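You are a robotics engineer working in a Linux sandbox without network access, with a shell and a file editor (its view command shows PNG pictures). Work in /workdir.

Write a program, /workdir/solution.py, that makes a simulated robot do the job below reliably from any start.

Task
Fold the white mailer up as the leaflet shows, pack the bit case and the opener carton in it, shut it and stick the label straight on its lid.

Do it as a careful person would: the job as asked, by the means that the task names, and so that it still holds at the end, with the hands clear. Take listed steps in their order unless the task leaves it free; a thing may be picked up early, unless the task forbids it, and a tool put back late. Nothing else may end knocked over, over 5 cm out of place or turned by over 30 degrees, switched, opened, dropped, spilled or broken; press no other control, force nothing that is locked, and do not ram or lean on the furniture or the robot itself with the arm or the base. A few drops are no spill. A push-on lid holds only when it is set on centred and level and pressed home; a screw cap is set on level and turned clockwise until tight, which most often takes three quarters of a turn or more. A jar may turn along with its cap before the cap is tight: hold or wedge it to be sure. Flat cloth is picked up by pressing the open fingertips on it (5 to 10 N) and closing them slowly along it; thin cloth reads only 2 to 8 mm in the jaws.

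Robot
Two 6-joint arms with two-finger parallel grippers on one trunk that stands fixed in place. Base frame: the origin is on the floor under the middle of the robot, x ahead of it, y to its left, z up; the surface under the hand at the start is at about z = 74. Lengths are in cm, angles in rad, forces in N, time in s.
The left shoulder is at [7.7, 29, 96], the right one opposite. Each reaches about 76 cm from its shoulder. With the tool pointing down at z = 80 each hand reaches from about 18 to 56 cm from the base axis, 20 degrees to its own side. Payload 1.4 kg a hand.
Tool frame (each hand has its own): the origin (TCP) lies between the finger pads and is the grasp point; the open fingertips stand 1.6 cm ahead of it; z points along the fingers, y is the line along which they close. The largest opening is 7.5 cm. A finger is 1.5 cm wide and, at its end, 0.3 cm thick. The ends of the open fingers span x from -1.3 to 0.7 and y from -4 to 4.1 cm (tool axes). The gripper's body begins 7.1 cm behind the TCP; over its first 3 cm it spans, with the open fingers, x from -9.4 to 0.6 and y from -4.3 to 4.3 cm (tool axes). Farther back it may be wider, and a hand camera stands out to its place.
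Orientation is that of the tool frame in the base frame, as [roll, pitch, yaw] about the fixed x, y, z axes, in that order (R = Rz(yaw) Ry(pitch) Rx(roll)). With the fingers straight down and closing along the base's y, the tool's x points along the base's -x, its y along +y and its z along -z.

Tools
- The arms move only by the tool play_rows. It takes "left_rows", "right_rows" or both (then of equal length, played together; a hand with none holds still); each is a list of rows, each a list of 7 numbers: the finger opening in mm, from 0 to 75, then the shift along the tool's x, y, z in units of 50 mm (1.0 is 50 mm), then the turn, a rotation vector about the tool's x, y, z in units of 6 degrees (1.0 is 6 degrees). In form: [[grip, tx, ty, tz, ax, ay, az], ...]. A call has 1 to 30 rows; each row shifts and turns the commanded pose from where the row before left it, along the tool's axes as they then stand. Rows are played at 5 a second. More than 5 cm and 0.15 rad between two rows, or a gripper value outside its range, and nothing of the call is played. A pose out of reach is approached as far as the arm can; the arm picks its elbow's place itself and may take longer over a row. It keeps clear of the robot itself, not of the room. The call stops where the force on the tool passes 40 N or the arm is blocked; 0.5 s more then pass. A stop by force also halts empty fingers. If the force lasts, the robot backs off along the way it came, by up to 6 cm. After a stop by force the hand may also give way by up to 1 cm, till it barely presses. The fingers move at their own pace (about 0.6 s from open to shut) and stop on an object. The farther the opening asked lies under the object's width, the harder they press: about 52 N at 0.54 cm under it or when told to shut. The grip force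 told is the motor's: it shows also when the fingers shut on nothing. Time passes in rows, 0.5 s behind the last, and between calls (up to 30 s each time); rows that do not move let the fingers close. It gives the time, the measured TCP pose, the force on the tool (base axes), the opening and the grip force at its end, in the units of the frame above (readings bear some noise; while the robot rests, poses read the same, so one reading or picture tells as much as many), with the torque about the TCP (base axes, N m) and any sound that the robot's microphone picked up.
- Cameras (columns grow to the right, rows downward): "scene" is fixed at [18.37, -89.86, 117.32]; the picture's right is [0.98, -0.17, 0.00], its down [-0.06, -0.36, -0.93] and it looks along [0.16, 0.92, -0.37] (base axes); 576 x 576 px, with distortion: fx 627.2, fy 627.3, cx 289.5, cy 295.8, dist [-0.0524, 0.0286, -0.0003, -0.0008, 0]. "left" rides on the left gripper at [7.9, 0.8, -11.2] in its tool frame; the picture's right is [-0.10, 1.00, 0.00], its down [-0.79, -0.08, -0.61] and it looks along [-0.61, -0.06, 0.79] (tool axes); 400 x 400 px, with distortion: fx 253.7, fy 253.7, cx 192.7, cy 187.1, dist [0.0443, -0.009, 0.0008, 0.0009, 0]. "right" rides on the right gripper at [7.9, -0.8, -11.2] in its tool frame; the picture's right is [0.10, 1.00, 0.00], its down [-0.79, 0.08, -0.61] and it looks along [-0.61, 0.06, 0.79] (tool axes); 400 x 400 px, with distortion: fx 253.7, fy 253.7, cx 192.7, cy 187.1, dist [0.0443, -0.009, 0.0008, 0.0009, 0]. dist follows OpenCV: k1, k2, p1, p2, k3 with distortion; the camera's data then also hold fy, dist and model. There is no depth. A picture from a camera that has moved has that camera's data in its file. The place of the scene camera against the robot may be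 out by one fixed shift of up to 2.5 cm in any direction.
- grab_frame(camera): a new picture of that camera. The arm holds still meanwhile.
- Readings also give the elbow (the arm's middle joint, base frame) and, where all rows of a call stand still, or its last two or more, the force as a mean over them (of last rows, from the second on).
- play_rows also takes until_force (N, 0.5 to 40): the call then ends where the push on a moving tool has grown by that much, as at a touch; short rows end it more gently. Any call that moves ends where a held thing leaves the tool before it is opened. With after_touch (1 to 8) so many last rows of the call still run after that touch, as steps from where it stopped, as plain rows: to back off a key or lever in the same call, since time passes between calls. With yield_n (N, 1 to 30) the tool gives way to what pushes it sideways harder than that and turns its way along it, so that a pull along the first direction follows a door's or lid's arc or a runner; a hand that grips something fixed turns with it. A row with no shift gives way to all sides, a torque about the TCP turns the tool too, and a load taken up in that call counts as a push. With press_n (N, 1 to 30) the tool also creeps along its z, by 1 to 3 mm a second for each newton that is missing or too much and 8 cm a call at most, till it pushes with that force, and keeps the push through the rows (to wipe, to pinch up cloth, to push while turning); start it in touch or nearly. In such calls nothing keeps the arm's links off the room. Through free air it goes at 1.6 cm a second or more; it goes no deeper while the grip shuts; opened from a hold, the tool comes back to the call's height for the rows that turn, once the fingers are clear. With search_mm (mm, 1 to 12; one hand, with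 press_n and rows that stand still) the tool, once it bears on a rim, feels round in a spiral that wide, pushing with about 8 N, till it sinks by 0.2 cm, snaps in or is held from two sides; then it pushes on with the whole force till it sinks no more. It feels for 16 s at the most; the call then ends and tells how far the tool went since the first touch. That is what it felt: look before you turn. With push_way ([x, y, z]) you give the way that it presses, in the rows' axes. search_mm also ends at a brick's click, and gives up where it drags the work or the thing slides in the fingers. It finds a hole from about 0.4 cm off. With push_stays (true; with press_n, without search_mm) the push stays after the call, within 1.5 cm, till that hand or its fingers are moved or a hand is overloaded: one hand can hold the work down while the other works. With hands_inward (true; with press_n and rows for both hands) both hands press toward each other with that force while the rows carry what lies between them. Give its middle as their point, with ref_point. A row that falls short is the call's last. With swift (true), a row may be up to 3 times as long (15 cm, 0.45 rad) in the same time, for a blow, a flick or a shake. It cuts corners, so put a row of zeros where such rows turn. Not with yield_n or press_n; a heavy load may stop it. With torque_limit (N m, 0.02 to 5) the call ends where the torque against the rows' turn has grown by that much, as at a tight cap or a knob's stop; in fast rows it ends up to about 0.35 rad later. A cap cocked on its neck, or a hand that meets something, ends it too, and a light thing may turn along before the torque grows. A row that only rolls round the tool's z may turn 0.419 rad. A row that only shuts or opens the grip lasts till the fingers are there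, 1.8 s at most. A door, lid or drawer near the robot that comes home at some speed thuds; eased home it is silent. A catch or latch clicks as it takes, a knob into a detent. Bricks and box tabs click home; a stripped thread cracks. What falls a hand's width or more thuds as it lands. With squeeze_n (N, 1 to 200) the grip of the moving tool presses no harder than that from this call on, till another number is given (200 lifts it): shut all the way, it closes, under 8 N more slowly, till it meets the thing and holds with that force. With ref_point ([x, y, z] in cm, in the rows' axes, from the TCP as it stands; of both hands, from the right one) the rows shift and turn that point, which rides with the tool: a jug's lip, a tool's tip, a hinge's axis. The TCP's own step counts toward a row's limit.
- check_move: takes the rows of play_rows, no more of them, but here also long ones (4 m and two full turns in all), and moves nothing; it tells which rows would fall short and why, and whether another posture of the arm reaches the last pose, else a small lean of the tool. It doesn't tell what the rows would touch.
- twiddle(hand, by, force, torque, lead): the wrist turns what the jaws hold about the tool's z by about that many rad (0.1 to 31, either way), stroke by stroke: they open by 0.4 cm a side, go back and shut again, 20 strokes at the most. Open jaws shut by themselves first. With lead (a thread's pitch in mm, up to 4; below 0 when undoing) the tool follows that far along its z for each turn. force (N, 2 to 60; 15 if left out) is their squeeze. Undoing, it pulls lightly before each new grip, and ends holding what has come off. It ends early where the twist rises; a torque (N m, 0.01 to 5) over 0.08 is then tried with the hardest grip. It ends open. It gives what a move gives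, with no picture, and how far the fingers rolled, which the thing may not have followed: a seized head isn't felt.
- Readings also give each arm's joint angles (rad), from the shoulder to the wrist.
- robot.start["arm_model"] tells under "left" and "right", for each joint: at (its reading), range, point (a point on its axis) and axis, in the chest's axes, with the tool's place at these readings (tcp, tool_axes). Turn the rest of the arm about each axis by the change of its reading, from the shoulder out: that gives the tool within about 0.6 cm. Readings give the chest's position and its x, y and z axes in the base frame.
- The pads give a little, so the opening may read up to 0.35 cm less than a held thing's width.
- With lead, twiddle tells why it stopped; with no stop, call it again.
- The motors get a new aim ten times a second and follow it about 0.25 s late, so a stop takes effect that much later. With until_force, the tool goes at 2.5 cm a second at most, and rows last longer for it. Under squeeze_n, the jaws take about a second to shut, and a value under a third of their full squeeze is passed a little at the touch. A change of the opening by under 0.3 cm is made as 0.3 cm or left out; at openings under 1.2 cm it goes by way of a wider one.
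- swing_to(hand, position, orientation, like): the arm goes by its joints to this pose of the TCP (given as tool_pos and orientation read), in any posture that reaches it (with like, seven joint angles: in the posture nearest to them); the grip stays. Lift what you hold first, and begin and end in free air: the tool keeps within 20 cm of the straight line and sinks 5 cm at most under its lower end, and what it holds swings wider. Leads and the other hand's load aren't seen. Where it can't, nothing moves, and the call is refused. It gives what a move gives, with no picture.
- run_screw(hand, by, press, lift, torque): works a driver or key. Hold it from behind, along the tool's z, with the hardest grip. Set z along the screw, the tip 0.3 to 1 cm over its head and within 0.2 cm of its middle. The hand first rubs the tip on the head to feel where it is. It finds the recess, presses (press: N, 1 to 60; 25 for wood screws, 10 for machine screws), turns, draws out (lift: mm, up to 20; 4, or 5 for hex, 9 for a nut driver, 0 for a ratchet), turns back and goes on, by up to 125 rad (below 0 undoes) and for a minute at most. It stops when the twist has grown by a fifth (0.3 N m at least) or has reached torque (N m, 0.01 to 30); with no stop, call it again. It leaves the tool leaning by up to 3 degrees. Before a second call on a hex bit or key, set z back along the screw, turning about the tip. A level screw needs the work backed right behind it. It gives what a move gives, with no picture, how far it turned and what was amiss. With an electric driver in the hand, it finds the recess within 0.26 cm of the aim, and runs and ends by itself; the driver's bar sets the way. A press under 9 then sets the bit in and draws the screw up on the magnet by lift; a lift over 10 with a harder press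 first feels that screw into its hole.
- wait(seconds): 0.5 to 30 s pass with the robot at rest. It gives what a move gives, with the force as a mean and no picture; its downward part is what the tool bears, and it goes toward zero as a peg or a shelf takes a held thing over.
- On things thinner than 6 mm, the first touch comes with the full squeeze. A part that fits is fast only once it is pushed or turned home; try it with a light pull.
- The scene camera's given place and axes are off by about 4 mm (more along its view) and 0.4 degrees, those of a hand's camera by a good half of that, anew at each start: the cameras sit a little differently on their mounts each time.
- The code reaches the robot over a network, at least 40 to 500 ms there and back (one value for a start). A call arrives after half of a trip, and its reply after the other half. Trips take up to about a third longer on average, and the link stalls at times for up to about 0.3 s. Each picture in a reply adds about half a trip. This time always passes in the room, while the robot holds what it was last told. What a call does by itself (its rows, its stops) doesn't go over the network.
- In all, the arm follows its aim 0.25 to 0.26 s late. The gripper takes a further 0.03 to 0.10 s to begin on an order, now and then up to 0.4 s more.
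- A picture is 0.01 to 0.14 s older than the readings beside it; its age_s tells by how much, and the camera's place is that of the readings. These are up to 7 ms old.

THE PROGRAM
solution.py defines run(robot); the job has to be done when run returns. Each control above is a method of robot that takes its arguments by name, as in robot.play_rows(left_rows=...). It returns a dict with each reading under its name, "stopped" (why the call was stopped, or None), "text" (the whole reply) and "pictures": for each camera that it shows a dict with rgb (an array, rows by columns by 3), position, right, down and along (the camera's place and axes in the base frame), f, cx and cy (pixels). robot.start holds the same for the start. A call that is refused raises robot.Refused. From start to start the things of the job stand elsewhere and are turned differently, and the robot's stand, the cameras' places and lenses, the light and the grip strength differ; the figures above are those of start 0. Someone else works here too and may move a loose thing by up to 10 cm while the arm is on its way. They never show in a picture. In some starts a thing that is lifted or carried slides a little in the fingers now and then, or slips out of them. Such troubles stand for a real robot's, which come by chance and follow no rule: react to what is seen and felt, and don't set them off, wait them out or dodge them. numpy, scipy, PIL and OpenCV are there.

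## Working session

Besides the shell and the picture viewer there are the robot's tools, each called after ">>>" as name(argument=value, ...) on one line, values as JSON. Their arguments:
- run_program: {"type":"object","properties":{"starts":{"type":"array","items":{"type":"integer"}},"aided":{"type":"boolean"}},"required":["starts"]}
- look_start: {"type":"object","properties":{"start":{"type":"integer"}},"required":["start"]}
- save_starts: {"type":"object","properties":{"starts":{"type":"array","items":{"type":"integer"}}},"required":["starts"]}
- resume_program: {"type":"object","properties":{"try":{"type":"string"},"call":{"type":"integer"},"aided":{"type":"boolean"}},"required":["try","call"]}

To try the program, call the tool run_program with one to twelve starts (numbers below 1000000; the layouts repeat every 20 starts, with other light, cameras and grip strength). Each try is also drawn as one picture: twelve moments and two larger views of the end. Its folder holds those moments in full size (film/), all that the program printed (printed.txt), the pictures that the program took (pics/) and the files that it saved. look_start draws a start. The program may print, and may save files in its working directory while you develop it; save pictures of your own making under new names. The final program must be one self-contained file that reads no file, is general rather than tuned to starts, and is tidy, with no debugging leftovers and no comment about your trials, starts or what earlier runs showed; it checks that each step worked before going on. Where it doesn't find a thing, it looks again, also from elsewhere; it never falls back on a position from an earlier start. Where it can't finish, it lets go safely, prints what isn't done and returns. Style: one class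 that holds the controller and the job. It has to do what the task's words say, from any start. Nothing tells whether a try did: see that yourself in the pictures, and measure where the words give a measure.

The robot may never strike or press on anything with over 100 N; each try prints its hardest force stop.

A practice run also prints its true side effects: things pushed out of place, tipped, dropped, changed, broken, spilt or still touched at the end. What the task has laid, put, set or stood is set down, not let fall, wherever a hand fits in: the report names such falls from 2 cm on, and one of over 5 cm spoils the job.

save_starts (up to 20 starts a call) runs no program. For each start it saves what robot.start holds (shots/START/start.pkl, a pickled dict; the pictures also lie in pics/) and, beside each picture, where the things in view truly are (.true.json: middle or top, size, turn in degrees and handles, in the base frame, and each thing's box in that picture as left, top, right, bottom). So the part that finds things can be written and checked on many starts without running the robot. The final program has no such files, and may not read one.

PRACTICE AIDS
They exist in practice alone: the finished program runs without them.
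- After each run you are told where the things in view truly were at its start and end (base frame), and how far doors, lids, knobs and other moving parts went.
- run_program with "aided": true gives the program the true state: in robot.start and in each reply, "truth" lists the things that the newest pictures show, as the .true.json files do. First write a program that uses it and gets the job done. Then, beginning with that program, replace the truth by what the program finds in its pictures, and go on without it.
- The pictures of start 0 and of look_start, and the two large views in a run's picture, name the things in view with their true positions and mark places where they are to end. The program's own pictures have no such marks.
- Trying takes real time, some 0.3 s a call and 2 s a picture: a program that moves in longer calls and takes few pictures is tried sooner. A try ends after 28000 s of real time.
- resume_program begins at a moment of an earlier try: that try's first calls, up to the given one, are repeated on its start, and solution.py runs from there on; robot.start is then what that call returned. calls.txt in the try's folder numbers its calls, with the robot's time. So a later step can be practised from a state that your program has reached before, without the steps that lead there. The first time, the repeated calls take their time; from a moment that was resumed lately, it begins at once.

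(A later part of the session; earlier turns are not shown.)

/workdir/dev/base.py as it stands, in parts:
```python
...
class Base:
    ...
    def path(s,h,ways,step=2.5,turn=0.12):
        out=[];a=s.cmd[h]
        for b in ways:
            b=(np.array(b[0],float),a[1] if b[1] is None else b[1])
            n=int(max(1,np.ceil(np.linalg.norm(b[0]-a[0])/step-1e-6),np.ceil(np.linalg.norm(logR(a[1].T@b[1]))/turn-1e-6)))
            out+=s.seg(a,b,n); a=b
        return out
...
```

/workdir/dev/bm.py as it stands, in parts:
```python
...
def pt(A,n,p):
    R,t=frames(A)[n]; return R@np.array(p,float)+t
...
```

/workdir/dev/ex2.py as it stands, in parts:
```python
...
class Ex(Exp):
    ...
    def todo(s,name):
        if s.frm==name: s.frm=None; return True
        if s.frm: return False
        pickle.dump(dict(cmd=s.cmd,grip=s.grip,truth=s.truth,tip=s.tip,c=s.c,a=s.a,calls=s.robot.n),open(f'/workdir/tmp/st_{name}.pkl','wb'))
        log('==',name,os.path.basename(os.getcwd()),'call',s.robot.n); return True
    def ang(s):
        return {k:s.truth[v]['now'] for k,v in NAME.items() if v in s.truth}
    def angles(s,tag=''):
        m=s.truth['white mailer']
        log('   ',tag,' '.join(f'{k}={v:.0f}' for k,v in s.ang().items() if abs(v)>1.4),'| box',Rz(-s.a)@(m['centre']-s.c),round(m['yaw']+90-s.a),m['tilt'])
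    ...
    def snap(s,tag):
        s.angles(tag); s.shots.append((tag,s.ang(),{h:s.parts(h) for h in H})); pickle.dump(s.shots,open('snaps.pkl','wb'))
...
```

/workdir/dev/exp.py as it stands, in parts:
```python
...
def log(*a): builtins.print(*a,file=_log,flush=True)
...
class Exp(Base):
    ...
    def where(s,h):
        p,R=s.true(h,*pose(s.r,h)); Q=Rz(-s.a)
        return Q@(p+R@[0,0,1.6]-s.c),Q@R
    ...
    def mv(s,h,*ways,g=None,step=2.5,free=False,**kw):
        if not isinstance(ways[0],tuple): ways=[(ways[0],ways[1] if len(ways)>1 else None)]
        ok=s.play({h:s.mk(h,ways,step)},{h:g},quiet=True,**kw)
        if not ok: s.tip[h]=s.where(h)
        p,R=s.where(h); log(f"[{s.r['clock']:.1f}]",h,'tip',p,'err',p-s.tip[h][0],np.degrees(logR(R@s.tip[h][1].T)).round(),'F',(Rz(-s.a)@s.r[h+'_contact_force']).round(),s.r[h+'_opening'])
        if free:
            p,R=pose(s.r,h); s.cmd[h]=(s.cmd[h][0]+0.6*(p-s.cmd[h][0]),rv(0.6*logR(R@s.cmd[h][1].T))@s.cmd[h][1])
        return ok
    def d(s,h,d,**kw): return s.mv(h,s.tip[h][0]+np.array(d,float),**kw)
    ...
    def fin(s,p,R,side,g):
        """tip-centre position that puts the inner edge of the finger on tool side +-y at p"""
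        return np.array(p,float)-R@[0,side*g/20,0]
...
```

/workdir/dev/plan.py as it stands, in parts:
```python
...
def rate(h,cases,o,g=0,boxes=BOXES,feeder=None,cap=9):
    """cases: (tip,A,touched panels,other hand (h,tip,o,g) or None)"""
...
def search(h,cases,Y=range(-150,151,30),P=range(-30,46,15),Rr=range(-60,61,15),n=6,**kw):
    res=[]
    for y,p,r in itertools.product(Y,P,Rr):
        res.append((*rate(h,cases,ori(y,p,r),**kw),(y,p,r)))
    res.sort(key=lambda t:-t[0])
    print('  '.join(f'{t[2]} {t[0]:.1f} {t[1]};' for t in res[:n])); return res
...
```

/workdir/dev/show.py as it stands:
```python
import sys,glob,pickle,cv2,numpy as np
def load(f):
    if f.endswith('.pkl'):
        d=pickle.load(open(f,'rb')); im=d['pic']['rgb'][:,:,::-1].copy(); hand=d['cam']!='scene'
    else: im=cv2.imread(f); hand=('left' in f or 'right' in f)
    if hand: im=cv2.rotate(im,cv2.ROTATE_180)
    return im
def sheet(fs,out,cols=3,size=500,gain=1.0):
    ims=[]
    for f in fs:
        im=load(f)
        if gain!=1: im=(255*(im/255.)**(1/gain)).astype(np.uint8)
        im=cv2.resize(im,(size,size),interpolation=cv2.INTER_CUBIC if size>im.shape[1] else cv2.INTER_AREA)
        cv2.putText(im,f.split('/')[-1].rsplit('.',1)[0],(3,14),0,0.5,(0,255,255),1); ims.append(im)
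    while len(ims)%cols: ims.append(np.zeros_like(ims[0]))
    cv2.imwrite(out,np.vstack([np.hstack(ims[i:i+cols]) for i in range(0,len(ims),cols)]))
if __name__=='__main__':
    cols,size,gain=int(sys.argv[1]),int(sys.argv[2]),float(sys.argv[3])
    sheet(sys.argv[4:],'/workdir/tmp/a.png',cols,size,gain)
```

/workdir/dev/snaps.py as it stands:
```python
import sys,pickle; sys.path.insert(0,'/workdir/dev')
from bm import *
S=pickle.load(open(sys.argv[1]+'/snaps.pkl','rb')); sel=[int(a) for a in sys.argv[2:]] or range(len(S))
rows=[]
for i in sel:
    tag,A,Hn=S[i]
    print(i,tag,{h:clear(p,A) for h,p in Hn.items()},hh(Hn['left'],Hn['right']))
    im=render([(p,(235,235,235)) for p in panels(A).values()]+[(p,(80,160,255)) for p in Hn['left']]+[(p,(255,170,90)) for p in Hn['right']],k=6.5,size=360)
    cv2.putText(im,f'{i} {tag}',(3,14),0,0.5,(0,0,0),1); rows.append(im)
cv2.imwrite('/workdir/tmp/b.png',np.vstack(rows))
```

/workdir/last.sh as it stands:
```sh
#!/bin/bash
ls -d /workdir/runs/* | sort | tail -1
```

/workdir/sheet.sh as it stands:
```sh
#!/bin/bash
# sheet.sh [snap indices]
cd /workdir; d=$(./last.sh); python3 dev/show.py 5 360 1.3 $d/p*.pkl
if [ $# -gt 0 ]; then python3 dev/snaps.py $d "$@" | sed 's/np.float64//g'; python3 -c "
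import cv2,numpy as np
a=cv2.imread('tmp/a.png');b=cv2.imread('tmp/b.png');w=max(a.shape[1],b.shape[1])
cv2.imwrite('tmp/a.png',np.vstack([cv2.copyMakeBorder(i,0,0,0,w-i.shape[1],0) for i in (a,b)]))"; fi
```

>>> resume_program(try="028_start11", call=41, aided=true)

```text
start 11: the program ran to its end; ended at 112 s after 11 calls; force stops 0; side effects: none; picture: runs/029_start11/film.png
truly, at the start (base frame, cm): white mailer middle [37.8, 2.7, 74.1], turned -87.0 degrees; bit case middle [37.4, 34.9, 74.9], turned -164.0 degrees; white mailer inside top [38.2, 2.7, 74.3], turned -87.0 degrees; opener carton middle [54.1, 35.6, 74.9], turned -175.0 degrees; label middle [50.2, -30.5, 81.5], turned -74.0 degrees; white mailer left inner wall middle [36.9, 22.1, 74.1], turned to 0.0 degrees (shut 90.0, open 0.0); white mailer left wall top middle [37.0, 18.6, 74.1], turned to 0.0 degrees (shut 90.0, open 0.0); white mailer left outer wall middle [37.2, 15.1, 74.1], turned to -0.0 degrees (shut 90.0, open 0.0); white mailer left front ear middle [28.8, 13.6, 74.1], turned to -0.0 degrees (shut 90.0, open 0.0); white mailer left back ear middle [45.6, 14.4, 74.1], turned to 0.0 degrees (shut 90.0, open 0.0); white mailer left lid wing middle [54.2, 14.0, 74.1], turned to 0.0 degrees (shut 90.0, open 0.0); white mailer front wall middle [29.3, 2.3, 74.1], turned to 0.0 degrees (shut 90.0, open 0.0); white mailer back wall middle [46.3, 3.1, 74.1], turned to -0.0 degrees (shut 90.0, open 0.0); label feeder middle [54.3, -29.3, 77.7], turned -74.0 degrees; white mailer right inner wall middle [38.7, -16.7, 74.1], turned to 0.0 degrees (shut 90.0, open 0.0); white mailer lid middle [54.7, 3.5, 74.1], turned to -0.0 degrees (shut 90.0, open 0.0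)
truly, at the end (base frame, cm): white mailer middle [33.6, -0.3, 74.2], turned -84.0 degrees; bit case middle [37.4, 34.9, 74.9], turned -164.0 degrees; white mailer inside top [34.0, -0.2, 74.3], turned -84.0 degrees; opener carton middle [54.1, 35.6, 74.9], turned -175.0 degrees; label middle [50.2, -30.5, 81.5], turned -74.0 degrees; white mailer right inner wall middle [35.5, -19.6, 74.2], turned to -0.1 degrees (shut 90.0, open 0.0); white mailer right wall top middle [35.2, -16.2, 74.2], turned to 0.1 degrees (shut 90.0, open 0.0); white mailer left lid wing middle [42.9, 11.1, 84.6], turned to 15.0 degrees (shut 90.0, open 0.0); white mailer right outer wall middle [34.8, -12.7, 74.2], turned to -0.0 degrees (shut 90.0, open 0.0); white mailer right back ear middle [41.8, -10.9, 76.7], turned to -6.4 degrees (shut 90.0, open 0.0); white mailer right lid wing middle [45.7, -9.7, 84.2], turned to -6.7 degrees (shut 90.0, open 0.0); white mailer right front ear middle [27.5, -12.3, 76.5], turned to 1.4 degrees (shut 90.0, open 0.0); white mailer left back ear middle [39.3, 11.7, 76.8], turned to 0.0 degrees (shut 90.0, open 0.0); white mailer left inner wall middle [31.8, 19.0, 74.2], turned to -0.1 degrees (shut 90.0, open 0.0); white mailer left wall top middle [32.1, 15.6, 74.2], turned to -0.2 degrees (shut 90.0, open 0.0); white mailer left outer wall middle [32.4, 12.2, 74.2], turned to 0.3 degrees (shut 90.0, open 0.0)
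truly, parts that move: white mailer left inner wall turns from 90 (shut) to 0 (open) degrees: 0 at the start, -0.1 to 0 on the way, -0.1 at the end; white mailer left wall top turns from 90 (shut) to 0 (open) degrees: 0 at the start, -0.2 to 0 on the way, -0.2 at the end; white mailer left outer wall turns from 90 (shut) to 0 (open) degrees: -0 at the start, -0 to 0.3 on the way, 0.3 at the end; white mailer left front ear turns from 90 (shut) to 0 (open) degrees: -0 at the start, -0 to -0 on the way, -0 at the end; white mailer left back ear turns from 90 (shut) to 0 (open) degrees: 0 at the start, 0 to 0 on the way, 0 at the end; white mailer left lid wing turns from 90 (shut) to 0 (open) degrees: 0 at the start, 0 to 58.3 on the way, 15 at the end; white mailer front wall turns from 90 (shut) to 0 (open) degrees: 0 at the start, 0 to 124.9 on the way, 66 at the end; white mailer back wall turns from 90 (shut) to 0 (open) degrees: -0 at the start, -0 to 129.8 on the way, 61.6 at the end
```

```bash
cd /workdir; cat $(./last.sh)/log.txt; ./sheet.sh 3
```

```text
[88.7] right tip [  0.83 -18.86   2.26] err [-0.17 -0.06  0.26] [0. 0. 0.] F [-1. -1.  2.] 6.03
[91.3] right tip [  0.69 -19.1   -0.25] err [-0.31 -0.3  -0.35] [-1.  1. -0.] F [ 2.  0. 26.] 6.0
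[97.5] left tip [18.37  5.49  2.48] err [1.2  0.49 0.05] [ 0. -3.  1.] F [3. 9. 4.] 0.0
    under front=66 back=22 Lwing=58 | box [ 0.2  -0.11  0.2 ] -1 0
[100.6] left tip [ 7.42  4.92 12.06] err [ 1.32 -0.08  0.06] [-0. -3. -0.] F [7. 3. 1.] 0.0
    top front=66 back=79 Lwing=29 Router=2 Rtop=7 | box [-0.51 -0.38  2.6 ] 1 10
[102.6] left tip [ 3.26  4.63 12.35] err [ 2.3  -0.37  1.17] [-2. -7. -1.] F [8. 9. 6.] 0.0
    top front=66 back=101 lid=-7 Lwing=18 Rbear=-14 Rwing=-7 Router=3 Rtop=8 | box [-1.12 -0.46  2.8 ] 3 11
[104.5] left tip [-3.24  4.71  8.61] err [ 0.1  -0.29  0.36] [-1.  0. -1.] F [1. 2. 3.] 0.0
    top front=66 back=130 lid=4 Lwing=15 Rbear=-6 Rwing=-7 | box [-1.41 -0.35  0.2 ] 4 0
[108.0] left tip [13.34  4.42  8.56] err [-0.31 -0.58 -0.18] [-0.  1. -1.] F [-4.  0.  1.] 0.0
    rel front=66 back=62 Lwing=15 Rbear=-6 Rwing=-7 | box [-1.41 -0.35  0.2 ] 4 0
[109.9] left tip [13.56 18.51  8.62] err [-0.09 -0.49 -0.12] [-0.  1. -1.] F [-4. -1.  0.] 0.0
[111.9] right tip [  1.1  -18.75   7.8 ] err [ 0.1   0.05 -0.3 ] [-0. -0.  0.] F [ 1. -1. -2.] 6.03
    rel front=66 back=62 Lwing=15 Rbear=-6 Rwing=-7 | box [-1.41 -0.35  0.2 ] 4 0
== ears 029_start11 call 52
3 top {'left': {'lid': ('mid', (-0.5)), 'Lwing': ('mid', (-0.5))}, 'right': {'Router': ('tip', (0.1)), 'Rtop': ('tip', (-0.2)), 'Rinner': ('tip', (-0.1))}} (9,)
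```

View /workdir/tmp/a.png

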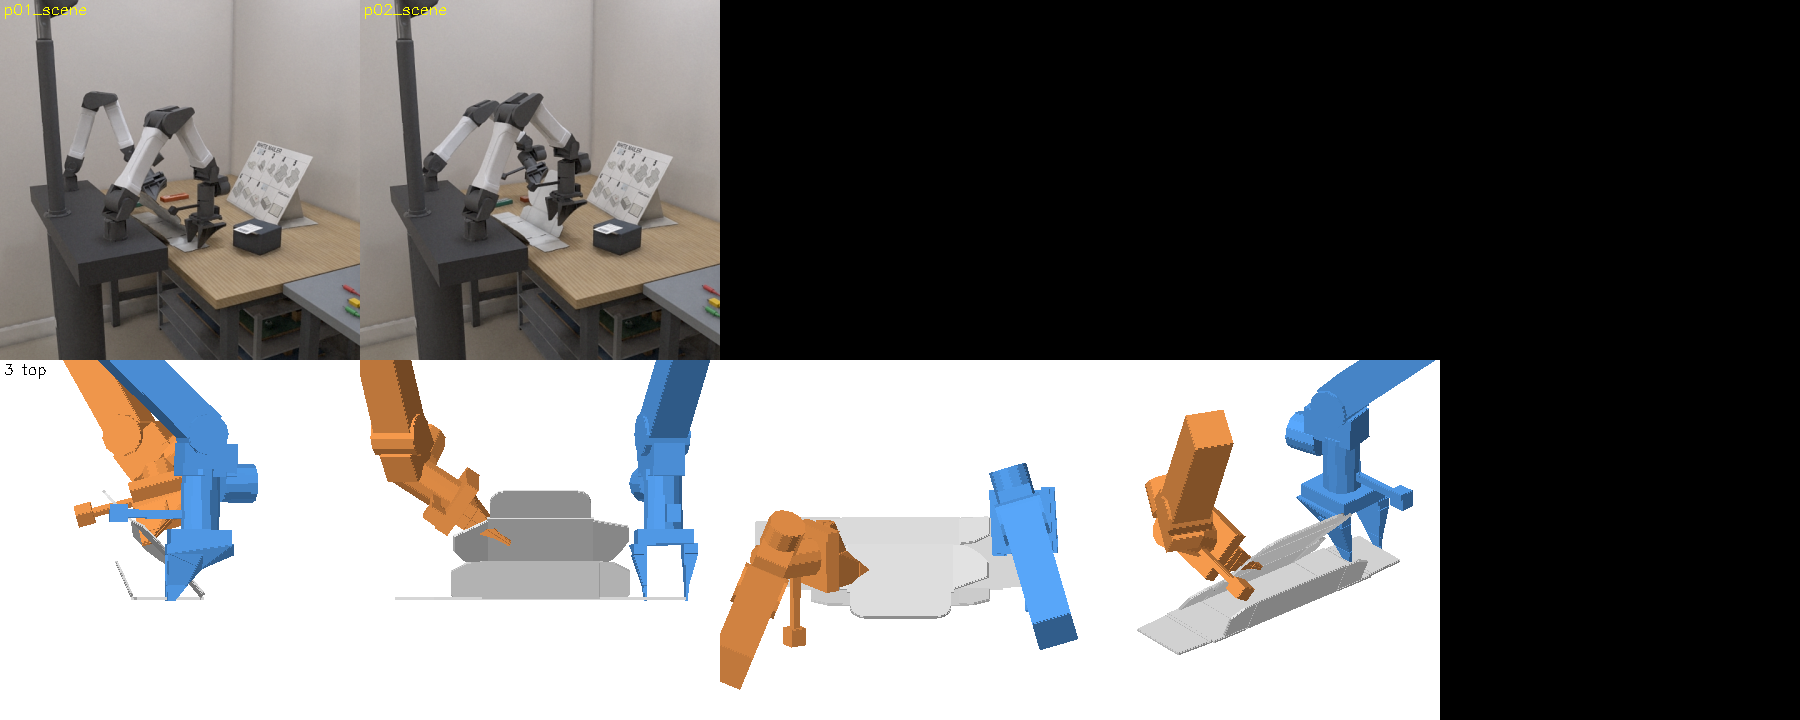

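```bash
cd /workdir; cat > tmp/q.py <<'E'
import sys; sys.path.insert(0,'/workdir/dev')
from plan import *
rad=np.radians
BX=[(34,-6,0),(34,6,0)]
A0=dict(front=66,back=62,Lwing=16)
def ear(n,e,r=3.3,rho=3.4):
    A=dict(A0); A[n]=e; s=-1 if 'fear' in n else 1
    return pt(A,n,[s*(5.4+r),9+rho,-0.55]),A,(n,),None
for n in ('Lfear','Lbear'):
  search(L,[ear(n,e) for e in (0,45,100)],Y=range(-150,106,15),P=range(-45,46,15),Rr=range(-45,46,15),boxes=BX,n=12)
E
time python3 tmp/q.py
```

```text
(-105, 45, 15) 2.4 box-tip;  (-105, 30, 0) 2.4 box-mid;  (-90, 30, -15) 2.3 box-tip;  (-105, 45, 0) 2.3 box-tip;  (-105, 30, 15) 2.3 box-tip;  (-120, 30, 15) 2.3 box-tip;  (-15, 15, -45) 2.2 box-tip;  (-90, 45, 0) 2.2 box-tip;  (-90, 45, -15) 2.2 box-tip;  (-105, 30, -15) 2.2 box-tip;  (0, 0, -15) 2.2 box-tip;  (0, 0, 0) 2.2 box-tip;
(60, -15, -45) 2.2 box-tip;  (60, 0, -45) 2.2 box-tip;  (-105, 15, 45) 2.2 box-tip;  (-120, 15, 45) 2.2 box-tip;  (60, -30, -30) 2.1 box-tip;  (-105, 30, 45) 2.1 box-tip;  (-120, 30, 45) 2.0 box-tip;  (45, -15, -45) 2.0 box-tip;  (15, 30, -45) 1.9 box-tip;  (60, 15, -30) 1.9 box-body;  (45, 0, -45) 1.9 box-tip;  (-90, 30, 45) 1.9 box-tip;
real	0m20.209s
user	0m17.794s
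sys	0m1.184s
```

```bash
cd /workdir; cat >> tmp/q.py <<'E'
E
sed -i '/^for n in/,$d' tmp/q.py; cat >> tmp/q.py <<'E'
for n in ('Lfear','Lbear'):
  for o in [(75,-30,0),(75,-30,-15),(75,-20,15),(60,-25,15),(60,-25,0),(60,-30,-20),(45,-15,-20),(-100,35,0),(-120,25,25)]:
    print(n,o,rate(L,[ear(n,e) for e in (0,45,100)],ori(*o),boxes=BX))
for o in [(0,0,30),(90,30,0),(90,20,-15),(45,15,15),(45,30,0),(0,15,15)]:
    print(o,rate(R,[([0,-3,0.5],A0,('base',),(L,ear(n,100)[0],ori(60,-25,0),0)) for n in ('Lfear','Lbear')],ori(*o),boxes=BX))
E
python3 tmp/q.py
```

```text
Lfear (75, -30, 0) (np.float64(1.7609579691721082), 'box-tip')
Lfear (75, -30, -15) (np.float64(0.6181117687706528), 'reach')
Lfear (75, -20, 15) (np.float64(1.5160136574627), 'box-j5')
Lfear (60, -25, 15) (np.float64(0.2367940907421361), 'box-j5')
Lfear (60, -25, 0) (np.float64(1.8969756740457377), 'box-tip')
Lfear (60, -30, -20) (np.float64(1.6881217130554935), 'box-tip')
Lfear (45, -15, -20) (np.float64(1.916682204622456), 'box-tip')
Lfear (-100, 35, 0) (np.float64(2.3787923688475656), 'box-tip')
Lfear (-120, 25, 25) (np.float64(1.5341964209192671), 'reach')
Lbear (75, -30, 0) (np.float64(0.09866728914761402), 'box-body')
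Lbear (75, -30, -15) (np.float64(1.7616746756300783), 'reach')
Lbear (75, -20, 15) (np.float64(-1.175049290427288), 'box-body')
Lbear (60, -25, 15) (np.float64(-1.1955025068237886), 'box-body')
Lbear (60, -25, 0) (np.float64(-1.0403876645564827), 'box-body')
Lbear (60, -30, -20) (np.float64(1.379531923224591), 'box-body')
Lbear (45, -15, -20) (np.float64(0.0544796785279934), 'box-body')
Lbear (-100, 35, 0) (np.float64(-0.9667148419247545), 'box-body')
Lbear (-120, 25, 25) (np.float64(0.9978935280576947), 'box-body')
(0, 0, 30) (np.float64(-0.5121955215597289), 'box-fin')
(90, 30, 0) (np.float64(2.76758438931268), 'box-body')
(90, 20, -15) (np.float64(1.5144651347455804), 'box-body')
(45, 15, 15) (np.float64(0.7367365223890542), 'box-body')
(45, 30, 0) (np.float64(1.5536142400075281), 'box-body')
(0, 15, 15) (np.float64(2.001020999860523), 'box-fin')
```

```bash
cd /workdir; cat >> dev/ex2.py <<'E'
    def ear(s,h,n,o,top=105,r=3.3,rho=3.4,via=()):
        sg=SG[h]; A=s.ang(); k=-1 if 'fear' in n else 1
        P=lambda e,rho=rho:pt({**A,n:e},n,[k*(5.4+r),sg*(9+rho),-0.55])
        s.mv(h,*via,(P(-20)+[0,sg*4,6],o),(P(-20),o),g=0,free=True)
        s.mv(h,*[(P(e),o) for e in np.linspace(-10,top,8)],step=1.5); s.snap(n)
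        s.mv(h,*[(P(e),o) for e in np.linspace(top,25,4)],(P(25)+[0,sg*3,5],o),step=2,free=True); s.angles('  rel')
    def jaws(s,h,P1,P2,yaw=0,pitch=0,X=0):
        """(Y,z) of the inner faces of the inner and the outer fingertip"""
        sg=SG[h]; d=np.subtract(P2,P1); c=np.add(P1,P2)/2
        return ([X,sg*c[0],c[1]],Rx(sg*np.degrees(np.arctan2(d[1],d[0])))@ori(sg*yaw,pitch,0)),10*np.hypot(*d)
E
cat > solution.py <<'E'
import sys; sys.path.insert(0,'/workdir/dev')
from ex2 import *
rad=np.radians
def run(robot):
    b=Ex(robot,11,'ears'); L,R=H
    if b.todo('ears'):
        o=ori(90,30,0)
        b.mv(R,([-2,-20,14],None),([-1,-12,14],ori(60,20,0)),([0,-3,7],o),([0,-3,2],o),g=60,free=True); b.mv(R,([0,-3,0.4],o),([0,-3,0.4],o,[0,0,-26]),step=0.7)
        b.ear(L,'Lbear',ori(60,-30,-25))
        b.ear(L,'Lfear',ori(75,-30,0),via=[([-2,17,12],ori(70,-30,-10))]); b.pic('scene')
    if b.todo('side'):
        g=75; X=-1.5
        def F(y,z,pitch=0,roll=-6):
            o=ori(0,pitch,roll); return b.fin([X,y,z],o,-1,g)+[0,0.3,0],o
        b.mv(L,(F(22.9,8)),F(22.9,4),F(22.9,1.2,roll=6),g=g,free=True)
        b.mv(L,F(22.9,-0.7,roll=6),step=0.5); z=b.where(L)[0][2]-F(0,0,roll=6)[0][2]+0.12; log('z',z)
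        b.mv(L,F(22.9,z,roll=6),F(20.8,z,roll=6),step=0.5); b.snap('pushed')
        b.mv(L,*[F(20.8-0.08*d,z+d,roll=6) for d in (0.15,0.3,0.5,0.8,1.2,2,3)],step=1.2); b.snap('lifted')
        b.mv(L,F(19.6,6.5,5,0),F(17,8.8,12,-5),step=1.2); b.snap('a')
        b.mv(L,F(14,9.6,18,-10),step=1.2); b.snap('b')
        b.mv(L,F(11,10,22,-15),F(8.2,9.7,25,-20),step=1.2); b.snap('c')
        b.mv(L,F(5.5,8.6,25,-22),F(4.0,7.0,25,-22),step=1.2); b.snap('d'); b.pic('scene'); b.pic(L); b.pic(R)
    b.todo('roll')
E
```

```text
(no output)
```

>>> resume_program(try="029_start11", call=52, aided=true)

```text
start 11: the program ran to its end; ended at 154 s after 20 calls; force stops 0; side effects: swap box is still touched; picture: runs/030_start11/film.png
truly, at the start (base frame, cm): white mailer middle [37.8, 2.7, 74.1], turned -87.0 degrees; bit case middle [37.4, 34.9, 74.9], turned -164.0 degrees; white mailer inside top [38.2, 2.7, 74.3], turned -87.0 degrees; opener carton middle [54.1, 35.6, 74.9], turned -175.0 degrees; label middle [50.2, -30.5, 81.5], turned -74.0 degrees; white mailer left inner wall middle [36.9, 22.1, 74.1], turned to 0.0 degrees (shut 90.0, open 0.0); white mailer left wall top middle [37.0, 18.6, 74.1], turned to 0.0 degrees (shut 90.0, open 0.0); white mailer left outer wall middle [37.2, 15.1, 74.1], turned to -0.0 degrees (shut 90.0, open 0.0); white mailer left front ear middle [28.8, 13.6, 74.1], turned to -0.0 degrees (shut 90.0, open 0.0); white mailer left back ear middle [45.6, 14.4, 74.1], turned to 0.0 degrees (shut 90.0, open 0.0); white mailer left lid wing middle [54.2, 14.0, 74.1], turned to 0.0 degrees (shut 90.0, open 0.0); white mailer front wall middle [29.3, 2.3, 74.1], turned to 0.0 degrees (shut 90.0, open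 0.0); white mailer back wall middle [46.3, 3.1, 74.1], turned to -0.0 degrees (shut 90.0, open 0.0); label feeder middle [54.3, -29.3, 77.7], turned -74.0 degrees; white mailer right inner wall middle [38.7, -16.7, 74.1], turned to 0.0 degrees (shut 90.0, open 0.0); white mailer lid middle [54.7, 3.5, 74.1], turned to -0.0 degrees (shut 90.0, open 0.0)
truly, at the end (base frame, cm): white mailer middle [33.7, -0.3, 74.1], turned -85.0 degrees; bit case middle [37.4, 34.9, 74.9], turned -164.0 degrees; white mailer inside top [34.1, -0.3, 74.3], turned -85.0 degrees; label middle [50.2, -30.5, 81.5], turned -74.0 degrees; white mailer left front ear middle [26.0, 10.3, 76.9], turned to 11.5 degrees (shut 90.0, open 0.0); white mailer front wall middle [26.6, -1.0, 76.8], turned to 57.2 degrees (shut 90.0, open 0.0); white mailer left back ear middle [38.0, 10.7, 77.7], turned to 48.8 degrees (shut 90.0, open 0.0); white mailer left outer wall middle [32.5, 12.1, 74.2], turned to 0.1 degrees (shut 90.0, open 0.0); white mailer back wall middle [40.6, 0.3, 76.9], turned to 59.6 degrees (shut 90.0, open 0.0); white mailer right outer wall middle [34.8, -12.8, 74.2], turned to 0.0 degrees (shut 90.0, open 0.0); white mailer right front ear middle [27.8, -12.3, 76.7], turned to 1.4 degrees (shut 90.0, open 0.0); white mailer left wall top middle [32.1, 15.6, 74.2], turned to 2.4 degrees (shut 90.0, open 0.0); white mailer right back ear middle [41.8, -11.0, 76.6], turned to -5.3 degrees (shut 90.0, open 0.0); white mailer right wall top middle [35.2, -16.2, 74.2], turned to 0.1 degrees (shut 90.0, open 0.0); white mailer left inner wall middle [31.8, 19.0, 74.2], turned to -1.6 degrees (shut 90.0, open 0.0); white mailer left lid wing middle [43.4, 11.1, 84.4], turned to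 15.0 degrees (shut 90.0, open 0.0)
truly, parts that move: white mailer left inner wall turns from 90 (shut) to 0 (open) degrees: 0 at the start, -1.6 to 6.4 on the way, -1.6 at the end; white mailer left wall top turns from 90 (shut) to 0 (open) degrees: 0 at the start, -0.2 to 2.4 on the way, 2.4 at the end; white mailer left outer wall turns from 90 (shut) to 0 (open) degrees: -0 at the start, -0 to 5.6 on the way, 0.1 at the end; white mailer left front ear turns from 90 (shut) to 0 (open) degrees: -0 at the start, -0 to 28.6 on the way, 11.5 at the end; white mailer left back ear turns from 90 (shut) to 0 (open) degrees: 0 at the start, -4.8 to 98 on the way, 48.8 at the end; white mailer left lid wing turns from 90 (shut) to 0 (open) degrees: 0 at the start, 0 to 58.3 on the way, 15 at the end; white mailer front wall turns from 90 (shut) to 0 (open) degrees: 0 at the start, 0 to 85.7 on the way, 57.2 at the end; white mailer back wall turns from 90 (shut) to 0 (open) degrees: -0 at the start, -0 to 129.8 on the way, 59.6 at the end
```

```bash
cd /workdir; cat $(./last.sh)/log.txt; ./sheet.sh 7
```

```text
[117.4] right tip [-0.07 -3.11  2.34] err [-0.07 -0.11  0.34] [-0.  0. -0.] F [ 0. -1.  2.] 6.03
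[120.0] right tip [-0.58 -3.45 -0.3 ] err [-0.58 -0.45 -0.7 ] [-1.  1. -0.] F [-2. -2. 27.] 6.0
[124.0] left tip [ 9.81 12.33  2.26] err [1.26 0.37 0.08] [ 0. -3.  1.] F [2. 8. 5.] 0.0
[126.3] left tip [2.83 8.59 4.62] err [-1.1  -0.19 -0.06] [-0.  3. -1.] F [-1.  2. -2.] 0.0
    Lbear front=51 back=60 Lbear=98 Lwing=15 Rbear=-5 Rwing=-7 | box [0.  0.  0.1] -1 0
[128.6] left tip [ 5.45 15.07  8.21] err [-0.8  -0.3  -0.22] [-0.  2. -0.] F [-1. -0. -3.] 0.0
      rel front=51 back=60 Lbear=49 Lwing=15 Rbear=-5 Rwing=-7 | box [0.  0.  0.1] -1 0
[131.5] left tip [-9.41 12.04  2.15] err [-0.54  0.07  0.58] [-1.  1. -1.] F [-1.  0.  2.] 0.0
[133.9] left tip [-5.98  9.51  4.41] err [-1.21  0.73 -0.46] [ 2.  2. -1.] F [-4.  9.  2.] 0.0
    Lfear front=86 back=60 Lfear=29 Lbear=49 Lwing=15 Rbear=-5 Rwing=-7 | box [0.  0.  0.1] -1 0
[136.2] left tip [-7.02 15.27  8.09] err [-0.19 -0.1  -0.12] [ 0.  0. -0.] F [ 2. -0. -1.] 0.0
      rel front=66 back=60 Lfear=12 Lbear=49 Lwing=15 Rbear=-5 Rwing=-7 | box [ 0.1  -0.01  0.1 ] -1 0
== side 030_start11 call 61
[140.7] left tip [-1.36 26.84  1.59] err [ 0.14 -0.08 -0.01] [-1.  0. -1.] F [-3.  1.  2.] 7.5
[142.3] left tip [-1.43 26.94  0.06] err [0.07 0.01 0.37] [0. 0. 0.] F [ 1.  1. 18.] 7.47
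z -0.2100563992087569
[144.2] left tip [-1.37 26.33  0.42] err [0.13 1.5  0.24] [ 4. -0. -1.] F [-0.  7.  5.] 7.43
    pushed front=66 back=60 Lfear=12 Lbear=49 Lwing=15 Rbear=-5 Rwing=-7 | box [ 0.1  -0.01  0.1 ] -1 0
[146.3] left tip [-1.4  25.96  3.23] err [0.1  1.37 0.04] [ 4. -0. -1.] F [ 1.  3. -3.] 7.47
    lifted front=66 back=60 Lfear=12 Lbear=49 Lwing=15 Louter=6 Linner=6 Rbear=-5 Rwing=-7 | box [ 0.1  -0.01  0.1 ] -1 0
[148.3] left tip [-1.3  21.06  8.44] err [ 0.14  0.02 -0.04] [1. 0. 0.] F [ 3. -1. -1.] 7.5
    a front=57 back=60 Lfear=12 Lbear=49 Lwing=15 Linner=-2 Rbear=-5 Rwing=-7 | box [ 0.1  -0.01  0.1 ] -1 0
[149.6] left tip [-1.24 18.02  8.87] err [ 0.05  0.03 -0.11] [ 1.  0. -0.] F [ 3. -0.  0.] 7.5
    b front=57 back=60 Lfear=12 Lbear=49 Lwing=15 Linner=-2 Rbear=-5 Rwing=-7 | box [ 0.1  -0.01  0.1 ] -1 0
[151.6] left tip [-0.84 12.12  8.46] err [ 0.12  0.1  -0.08] [1. 0. 0.] F [-0. -0.  2.] 7.5
    c front=57 back=60 Lfear=12 Lbear=49 Lwing=15 Linner=-2 Rbear=-5 Rwing=-7 | box [ 0.1  -0.01  0.1 ] -1 0
[153.4] left tip [-1.    7.97  5.5 ] err [-0.1   0.2  -0.23] [ 0.  0. -0.] F [-1.  2.  1.] 7.5
    d front=57 back=60 Lfear=12 Lbear=49 Lwing=15 Linner=-2 Rbear=-5 Rwing=-7 | box [ 0.1  -0.01  0.1 ] -1 0
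== roll 030_start11 call 72
7 d {'left': {}, 'right': {'base': ('tip', (-0.1))}} ((3.1), 'mid', 'fin')
```

View /workdir/tmp/a.png

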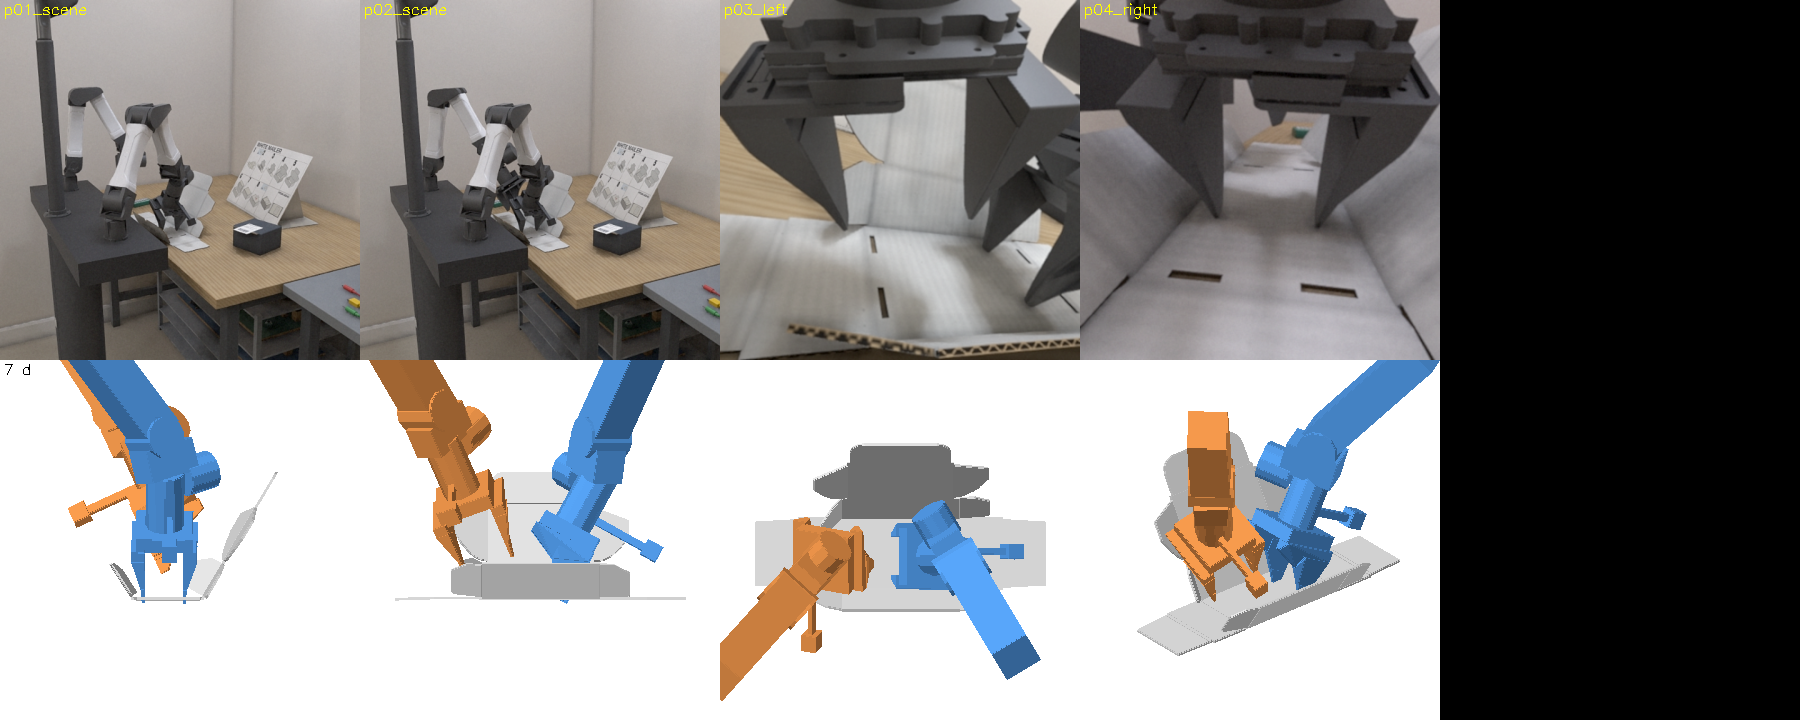

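```bash
cd /workdir; cat >> dev/ex2.py <<'E'
    def ear2(s,h,k,o,via=()):
        sg=SG[h]; P=lambda x,y,z:([k*x,sg*y,z],o)
        s.mv(h,*via,P(8.3,17,7),P(8.3,12.3,1.8),g=0,free=True)
        s.mv(h,P(4.5,12.5,2.0),P(3.0,11.3,2.5),P(2.8,9.3,3.2),P(3.4,7.6,3.6),step=1.2); s.snap('ear')
        s.mv(h,P(3.4,10,3.6),P(4,14,4),P(4,16,9),step=2,free=True); s.angles('  rel')
E
cat > solution.py <<'E'
import sys; sys.path.insert(0,'/workdir/dev')
from ex2 import *
rad=np.radians
def run(robot):
    b=Ex(robot,11,'ears'); L,R=H
    if b.todo('ears'):
        o=ori(90,30,0)
        b.mv(R,([-2,-20,14],None),([-1,-12,14],ori(60,20,0)),([0,-3,7],o),([0,-3,2],o),g=60,free=True); b.mv(R,([0,-3,0.4],o),([0,-3,0.4],o,[0,0,-26]),step=0.7)
        b.ear2(L,1,ori(60,-30,-25),via=[([11,21,10],ori(30,-10,-40))])
        b.ear2(L,-1,ori(75,-30,0),via=[([-2,17,12],ori(70,-30,-10))]); b.pic('scene')
    if b.todo('side'):
        g=75; X=-1.5
        def F(y,z,pitch=0,roll=6):
            o=ori(0,pitch,roll); return b.fin([X,y,z],o,-1,g)+[0,0.3,0],o
        b.mv(L,(F(22.9,8)),F(22.9,4),F(22.9,1.2),g=g,free=True)
        b.mv(L,F(22.9,-0.7),step=0.5); z=b.where(L)[0][2]-F(0,0)[0][2]+0.12; log('z',z)
        b.mv(L,F(22.9,z),F(20.8,z),step=0.5); b.snap('pushed')
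        b.mv(L,*[F(20.8-0.08*d*d-0.1*d,z+d) for d in (0.15,0.3,0.5,0.8,1.2,2,3)],step=1.2); b.snap('lifted')
        b.mv(L,F(18.3,5,5,3),F(16,7,12,0),step=1.2); b.snap('a')
        b.mv(L,F(13,8.7,18,-10),step=1.2); b.snap('b')
        b.mv(L,F(10,9.7,22,-15),F(7.5,9.7,25,-20),step=1.2); b.snap('c')
        b.mv(L,F(5.3,8.6,25,-22),F(4.0,7.0,25,-22),step=1.2); b.snap('d'); b.pic('scene'); b.pic(L); b.pic(R)
    b.todo('roll')
E
cat > /workdir/tmp/note <<'E'
E
```

```text
(no output)
```

>>> resume_program(try="029_start11", call=52, aided=true)

```text
start 11: the program ran to its end; ended at 156 s after 20 calls; force stops 0; side effects: swap box is still touched; picture: runs/031_start11/film.png
truly, at the start (base frame, cm): white mailer middle [37.8, 2.7, 74.1], turned -87.0 degrees; bit case middle [37.4, 34.9, 74.9], turned -164.0 degrees; white mailer inside top [38.2, 2.7, 74.3], turned -87.0 degrees; opener carton middle [54.1, 35.6, 74.9], turned -175.0 degrees; label middle [50.2, -30.5, 81.5], turned -74.0 degrees; white mailer left inner wall middle [36.9, 22.1, 74.1], turned to 0.0 degrees (shut 90.0, open 0.0); white mailer left wall top middle [37.0, 18.6, 74.1], turned to 0.0 degrees (shut 90.0, open 0.0); white mailer left outer wall middle [37.2, 15.1, 74.1], turned to -0.0 degrees (shut 90.0, open 0.0); white mailer left front ear middle [28.8, 13.6, 74.1], turned to -0.0 degrees (shut 90.0, open 0.0); white mailer left back ear middle [45.6, 14.4, 74.1], turned to 0.0 degrees (shut 90.0, open 0.0); white mailer left lid wing middle [54.2, 14.0, 74.1], turned to 0.0 degrees (shut 90.0, open 0.0); white mailer front wall middle [29.3, 2.3, 74.1], turned to 0.0 degrees (shut 90.0, open 0.0); white mailer back wall middle [46.3, 3.1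, 74.1], turned to -0.0 degrees (shut 90.0, open 0.0); label feeder middle [54.3, -29.3, 77.7], turned -74.0 degrees; white mailer right inner wall middle [38.7, -16.7, 74.1], turned to 0.0 degrees (shut 90.0, open 0.0); white mailer lid middle [54.7, 3.5, 74.1], turned to -0.0 degrees (shut 90.0, open 0.0)
truly, at the end (base frame, cm): white mailer middle [34.3, -1.3, 74.1], turned -86.0 degrees; bit case middle [37.4, 34.9, 74.9], turned -164.0 degrees; white mailer inside top [34.7, -1.2, 74.3], turned -86.0 degrees; label middle [50.2, -30.5, 81.5], turned -74.0 degrees; white mailer left front ear middle [26.9, 9.6, 76.9], turned to -0.4 degrees (shut 90.0, open 0.0); white mailer front wall middle [27.6, -1.7, 77.0], turned to 65.8 degrees (shut 90.0, open 0.0); white mailer left outer wall middle [33.4, 11.2, 74.2], turned to 0.0 degrees (shut 90.0, open 0.0); white mailer back wall middle [41.6, -0.8, 76.7], turned to 52.6 degrees (shut 90.0, open 0.0); white mailer right outer wall middle [35.2, -13.7, 74.2], turned to 0.1 degrees (shut 90.0, open 0.0); white mailer left back ear middle [39.3, 9.6, 77.7], turned to 51.6 degrees (shut 90.0, open 0.0); white mailer left wall top middle [33.2, 14.7, 74.2], turned to 9.7 degrees (shut 90.0, open 0.0); white mailer right front ear middle [28.5, -13.1, 76.9], turned to 1.3 degrees (shut 90.0, open 0.0); white mailer right back ear middle [42.5, -12.1, 76.4], turned to -4.8 degrees (shut 90.0, open 0.0); white mailer left inner wall middle [32.9, 18.0, 74.7], turned to -1.4 degrees (shut 90.0, open 0.0); white mailer right wall top middle [35.4, -17.2, 74.2], turned to 0.1 degrees (shut 90.0, open 0.0); white mailer left lid wing middle [45.6, 10.0, 83.6], turned to 15.1 degrees (shut 90.0, open 0.0)
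truly, parts that move: white mailer left inner wall turns from 90 (shut) to 0 (open) degrees: 0 at the start, -1.4 to 9.2 on the way, -1.4 at the end; white mailer left wall top turns from 90 (shut) to 0 (open) degrees: 0 at the start, -0.2 to 9.7 on the way, 9.7 at the end; white mailer left outer wall turns from 90 (shut) to 0 (open) degrees: -0 at the start, -0 to 2.4 on the way, 0 at the end; white mailer left front ear turns from 90 (shut) to 0 (open) degrees: -0 at the start, -0.5 to -0 on the way, -0.4 at the end; white mailer left back ear turns from 90 (shut) to 0 (open) degrees: 0 at the start, -4.9 to 104.2 on the way, 51.6 at the end; white mailer left lid wing turns from 90 (shut) to 0 (open) degrees: 0 at the start, 0 to 15.1 on the way, 15.1 at the end; white mailer front wall turns from 90 (shut) to 0 (open) degrees: 0 at the start, 0 to 66 on the way, 65.8 at the end; white mailer back wall turns from 90 (shut) to 0 (open) degrees: -0 at the start, -0 to 61.6 on the way, 52.6 at the end
```

```bash
cd /workdir; cat $(./last.sh)/log.txt; ./sheet.sh 7
```

```text
[117.4] right tip [-0.05 -3.1   2.35] err [-0.05 -0.1   0.35] [-0.  0. -0.] F [ 0. -1.  2.] 6.03
[120.0] right tip [-0.58 -3.58 -0.31] err [-0.58 -0.58 -0.71] [-1.  1. -0.] F [-1. -2. 27.] 6.03
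[124.2] left tip [ 9.86 12.6   1.86] err [1.56 0.3  0.06] [ 1. -3.  1.] F [2. 9. 5.] 0.0
[126.9] left tip [1.99 7.52 3.66] err [-1.41 -0.08  0.06] [-1.  3. -2.] F [-1.  1. -1.] 0.0
    ear front=51 back=53 Lbear=104 Lwing=15 Rbear=-5 Rwing=-7 | box [-0.01 -0.1   0.1 ] -1 0
[129.3] left tip [ 3.09 16.08  8.8 ] err [-0.91  0.08 -0.2 ] [-1.  3. -1.] F [-1. -0. -3.] 0.0
      rel front=51 back=52 Lbear=52 Lwing=15 Rbear=-5 Rwing=-7 | box [-0.01 -0.1   0.1 ] -1 0
[132.3] left tip [-9.23 12.5   2.31] err [-0.93  0.2   0.51] [-0.  2. -1.] F [-1.  3. -1.] 0.0
[135.1] left tip [-8.52 11.17  2.62] err [-5.12  3.57 -0.98] [ 9. 10. -4.] F [-4. 21.  8.] 0.0
    ear front=48 back=53 Lbear=52 Lwing=15 Rbear=-5 Rwing=-7 | box [ 0.59 -1.07  0.1 ] -2 0
[137.4] left tip [-3.98 15.63  9.05] err [ 0.02 -0.37  0.05] [-0.  0. -0.] F [ 0. -2. -2.] 0.0
      rel front=66 back=53 Lbear=52 Lwing=15 Rbear=-5 Rwing=-7 | box [ 0.59 -1.07  0.1 ] -2 0
== side 031_start11 call 61
[142.0] left tip [-1.19 26.84  1.69] err [ 0.31 -0.09  0.1 ] [-0. -0.  0.] F [-0.  1.  2.] 7.5
[143.5] left tip [-1.52 26.97  0.04] err [-0.02  0.04  0.35] [-0.  0. -0.] F [ 0.  1. 17.] 7.47
z -0.23203149103359916
[145.5] left tip [-1.45 25.95  0.33] err [0.05 1.13 0.17] [ 3. -0. -1.] F [-1.  7.  6.] 7.45
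    pushed front=66 back=53 Lbear=52 Lwing=15 Rbear=-5 Rwing=-7 | box [ 0.59 -1.07  0.1 ] -2 0
[147.6] left tip [-1.54 24.94  3.09] err [-0.04  1.13 -0.07] [ 3. -0. -1.] F [ 2.  5. -2.] 7.47
    lifted front=66 back=53 Lbear=52 Lwing=15 Louter=2 Linner=9 Rbear=-5 Rwing=-7 | box [ 0.59 -1.07  0.1 ] -2 0
[149.6] left tip [-1.47 20.27  6.88] err [ 0.03  0.22 -0.12] [ 1.  0. -0.] F [ 2. -0. -2.] 7.5
    a front=66 back=53 Lbear=52 Lwing=15 Rbear=-5 Rwing=-7 | box [ 0.59 -1.07  0.1 ] -2 0
[151.0] left tip [-1.34 17.18  7.91] err [-0.04  0.19 -0.17] [ 1. -0. -0.] F [ 1.  0. -3.] 7.5
    b front=66 back=53 Lbear=52 Lwing=15 Rbear=-5 Rwing=-7 | box [ 0.59 -1.07  0.1 ] -2 0
[152.9] left tip [-0.97 11.54  8.4 ] err [-0.01  0.22 -0.14] [ 1. -0. -0.] F [0. 1. 3.] 7.5
    c front=66 back=53 Lbear=52 Lwing=15 Rbear=-5 Rwing=-7 | box [ 0.59 -1.07  0.1 ] -2 0
[154.7] left tip [-1.07  8.05  5.51] err [-0.16  0.27 -0.22] [ 0.  0. -0.] F [-1.  1.  1.] 7.5
    d front=66 back=53 Lbear=52 Lwing=15 Rbear=-5 Rwing=-7 | box [ 0.59 -1.07  0.1 ] -2 0
== roll 031_start11 call 72
7 d {'left': {}, 'right': {'base': ('tip', (-0.3))}} ((3.6), 'mid', 'fin')
```

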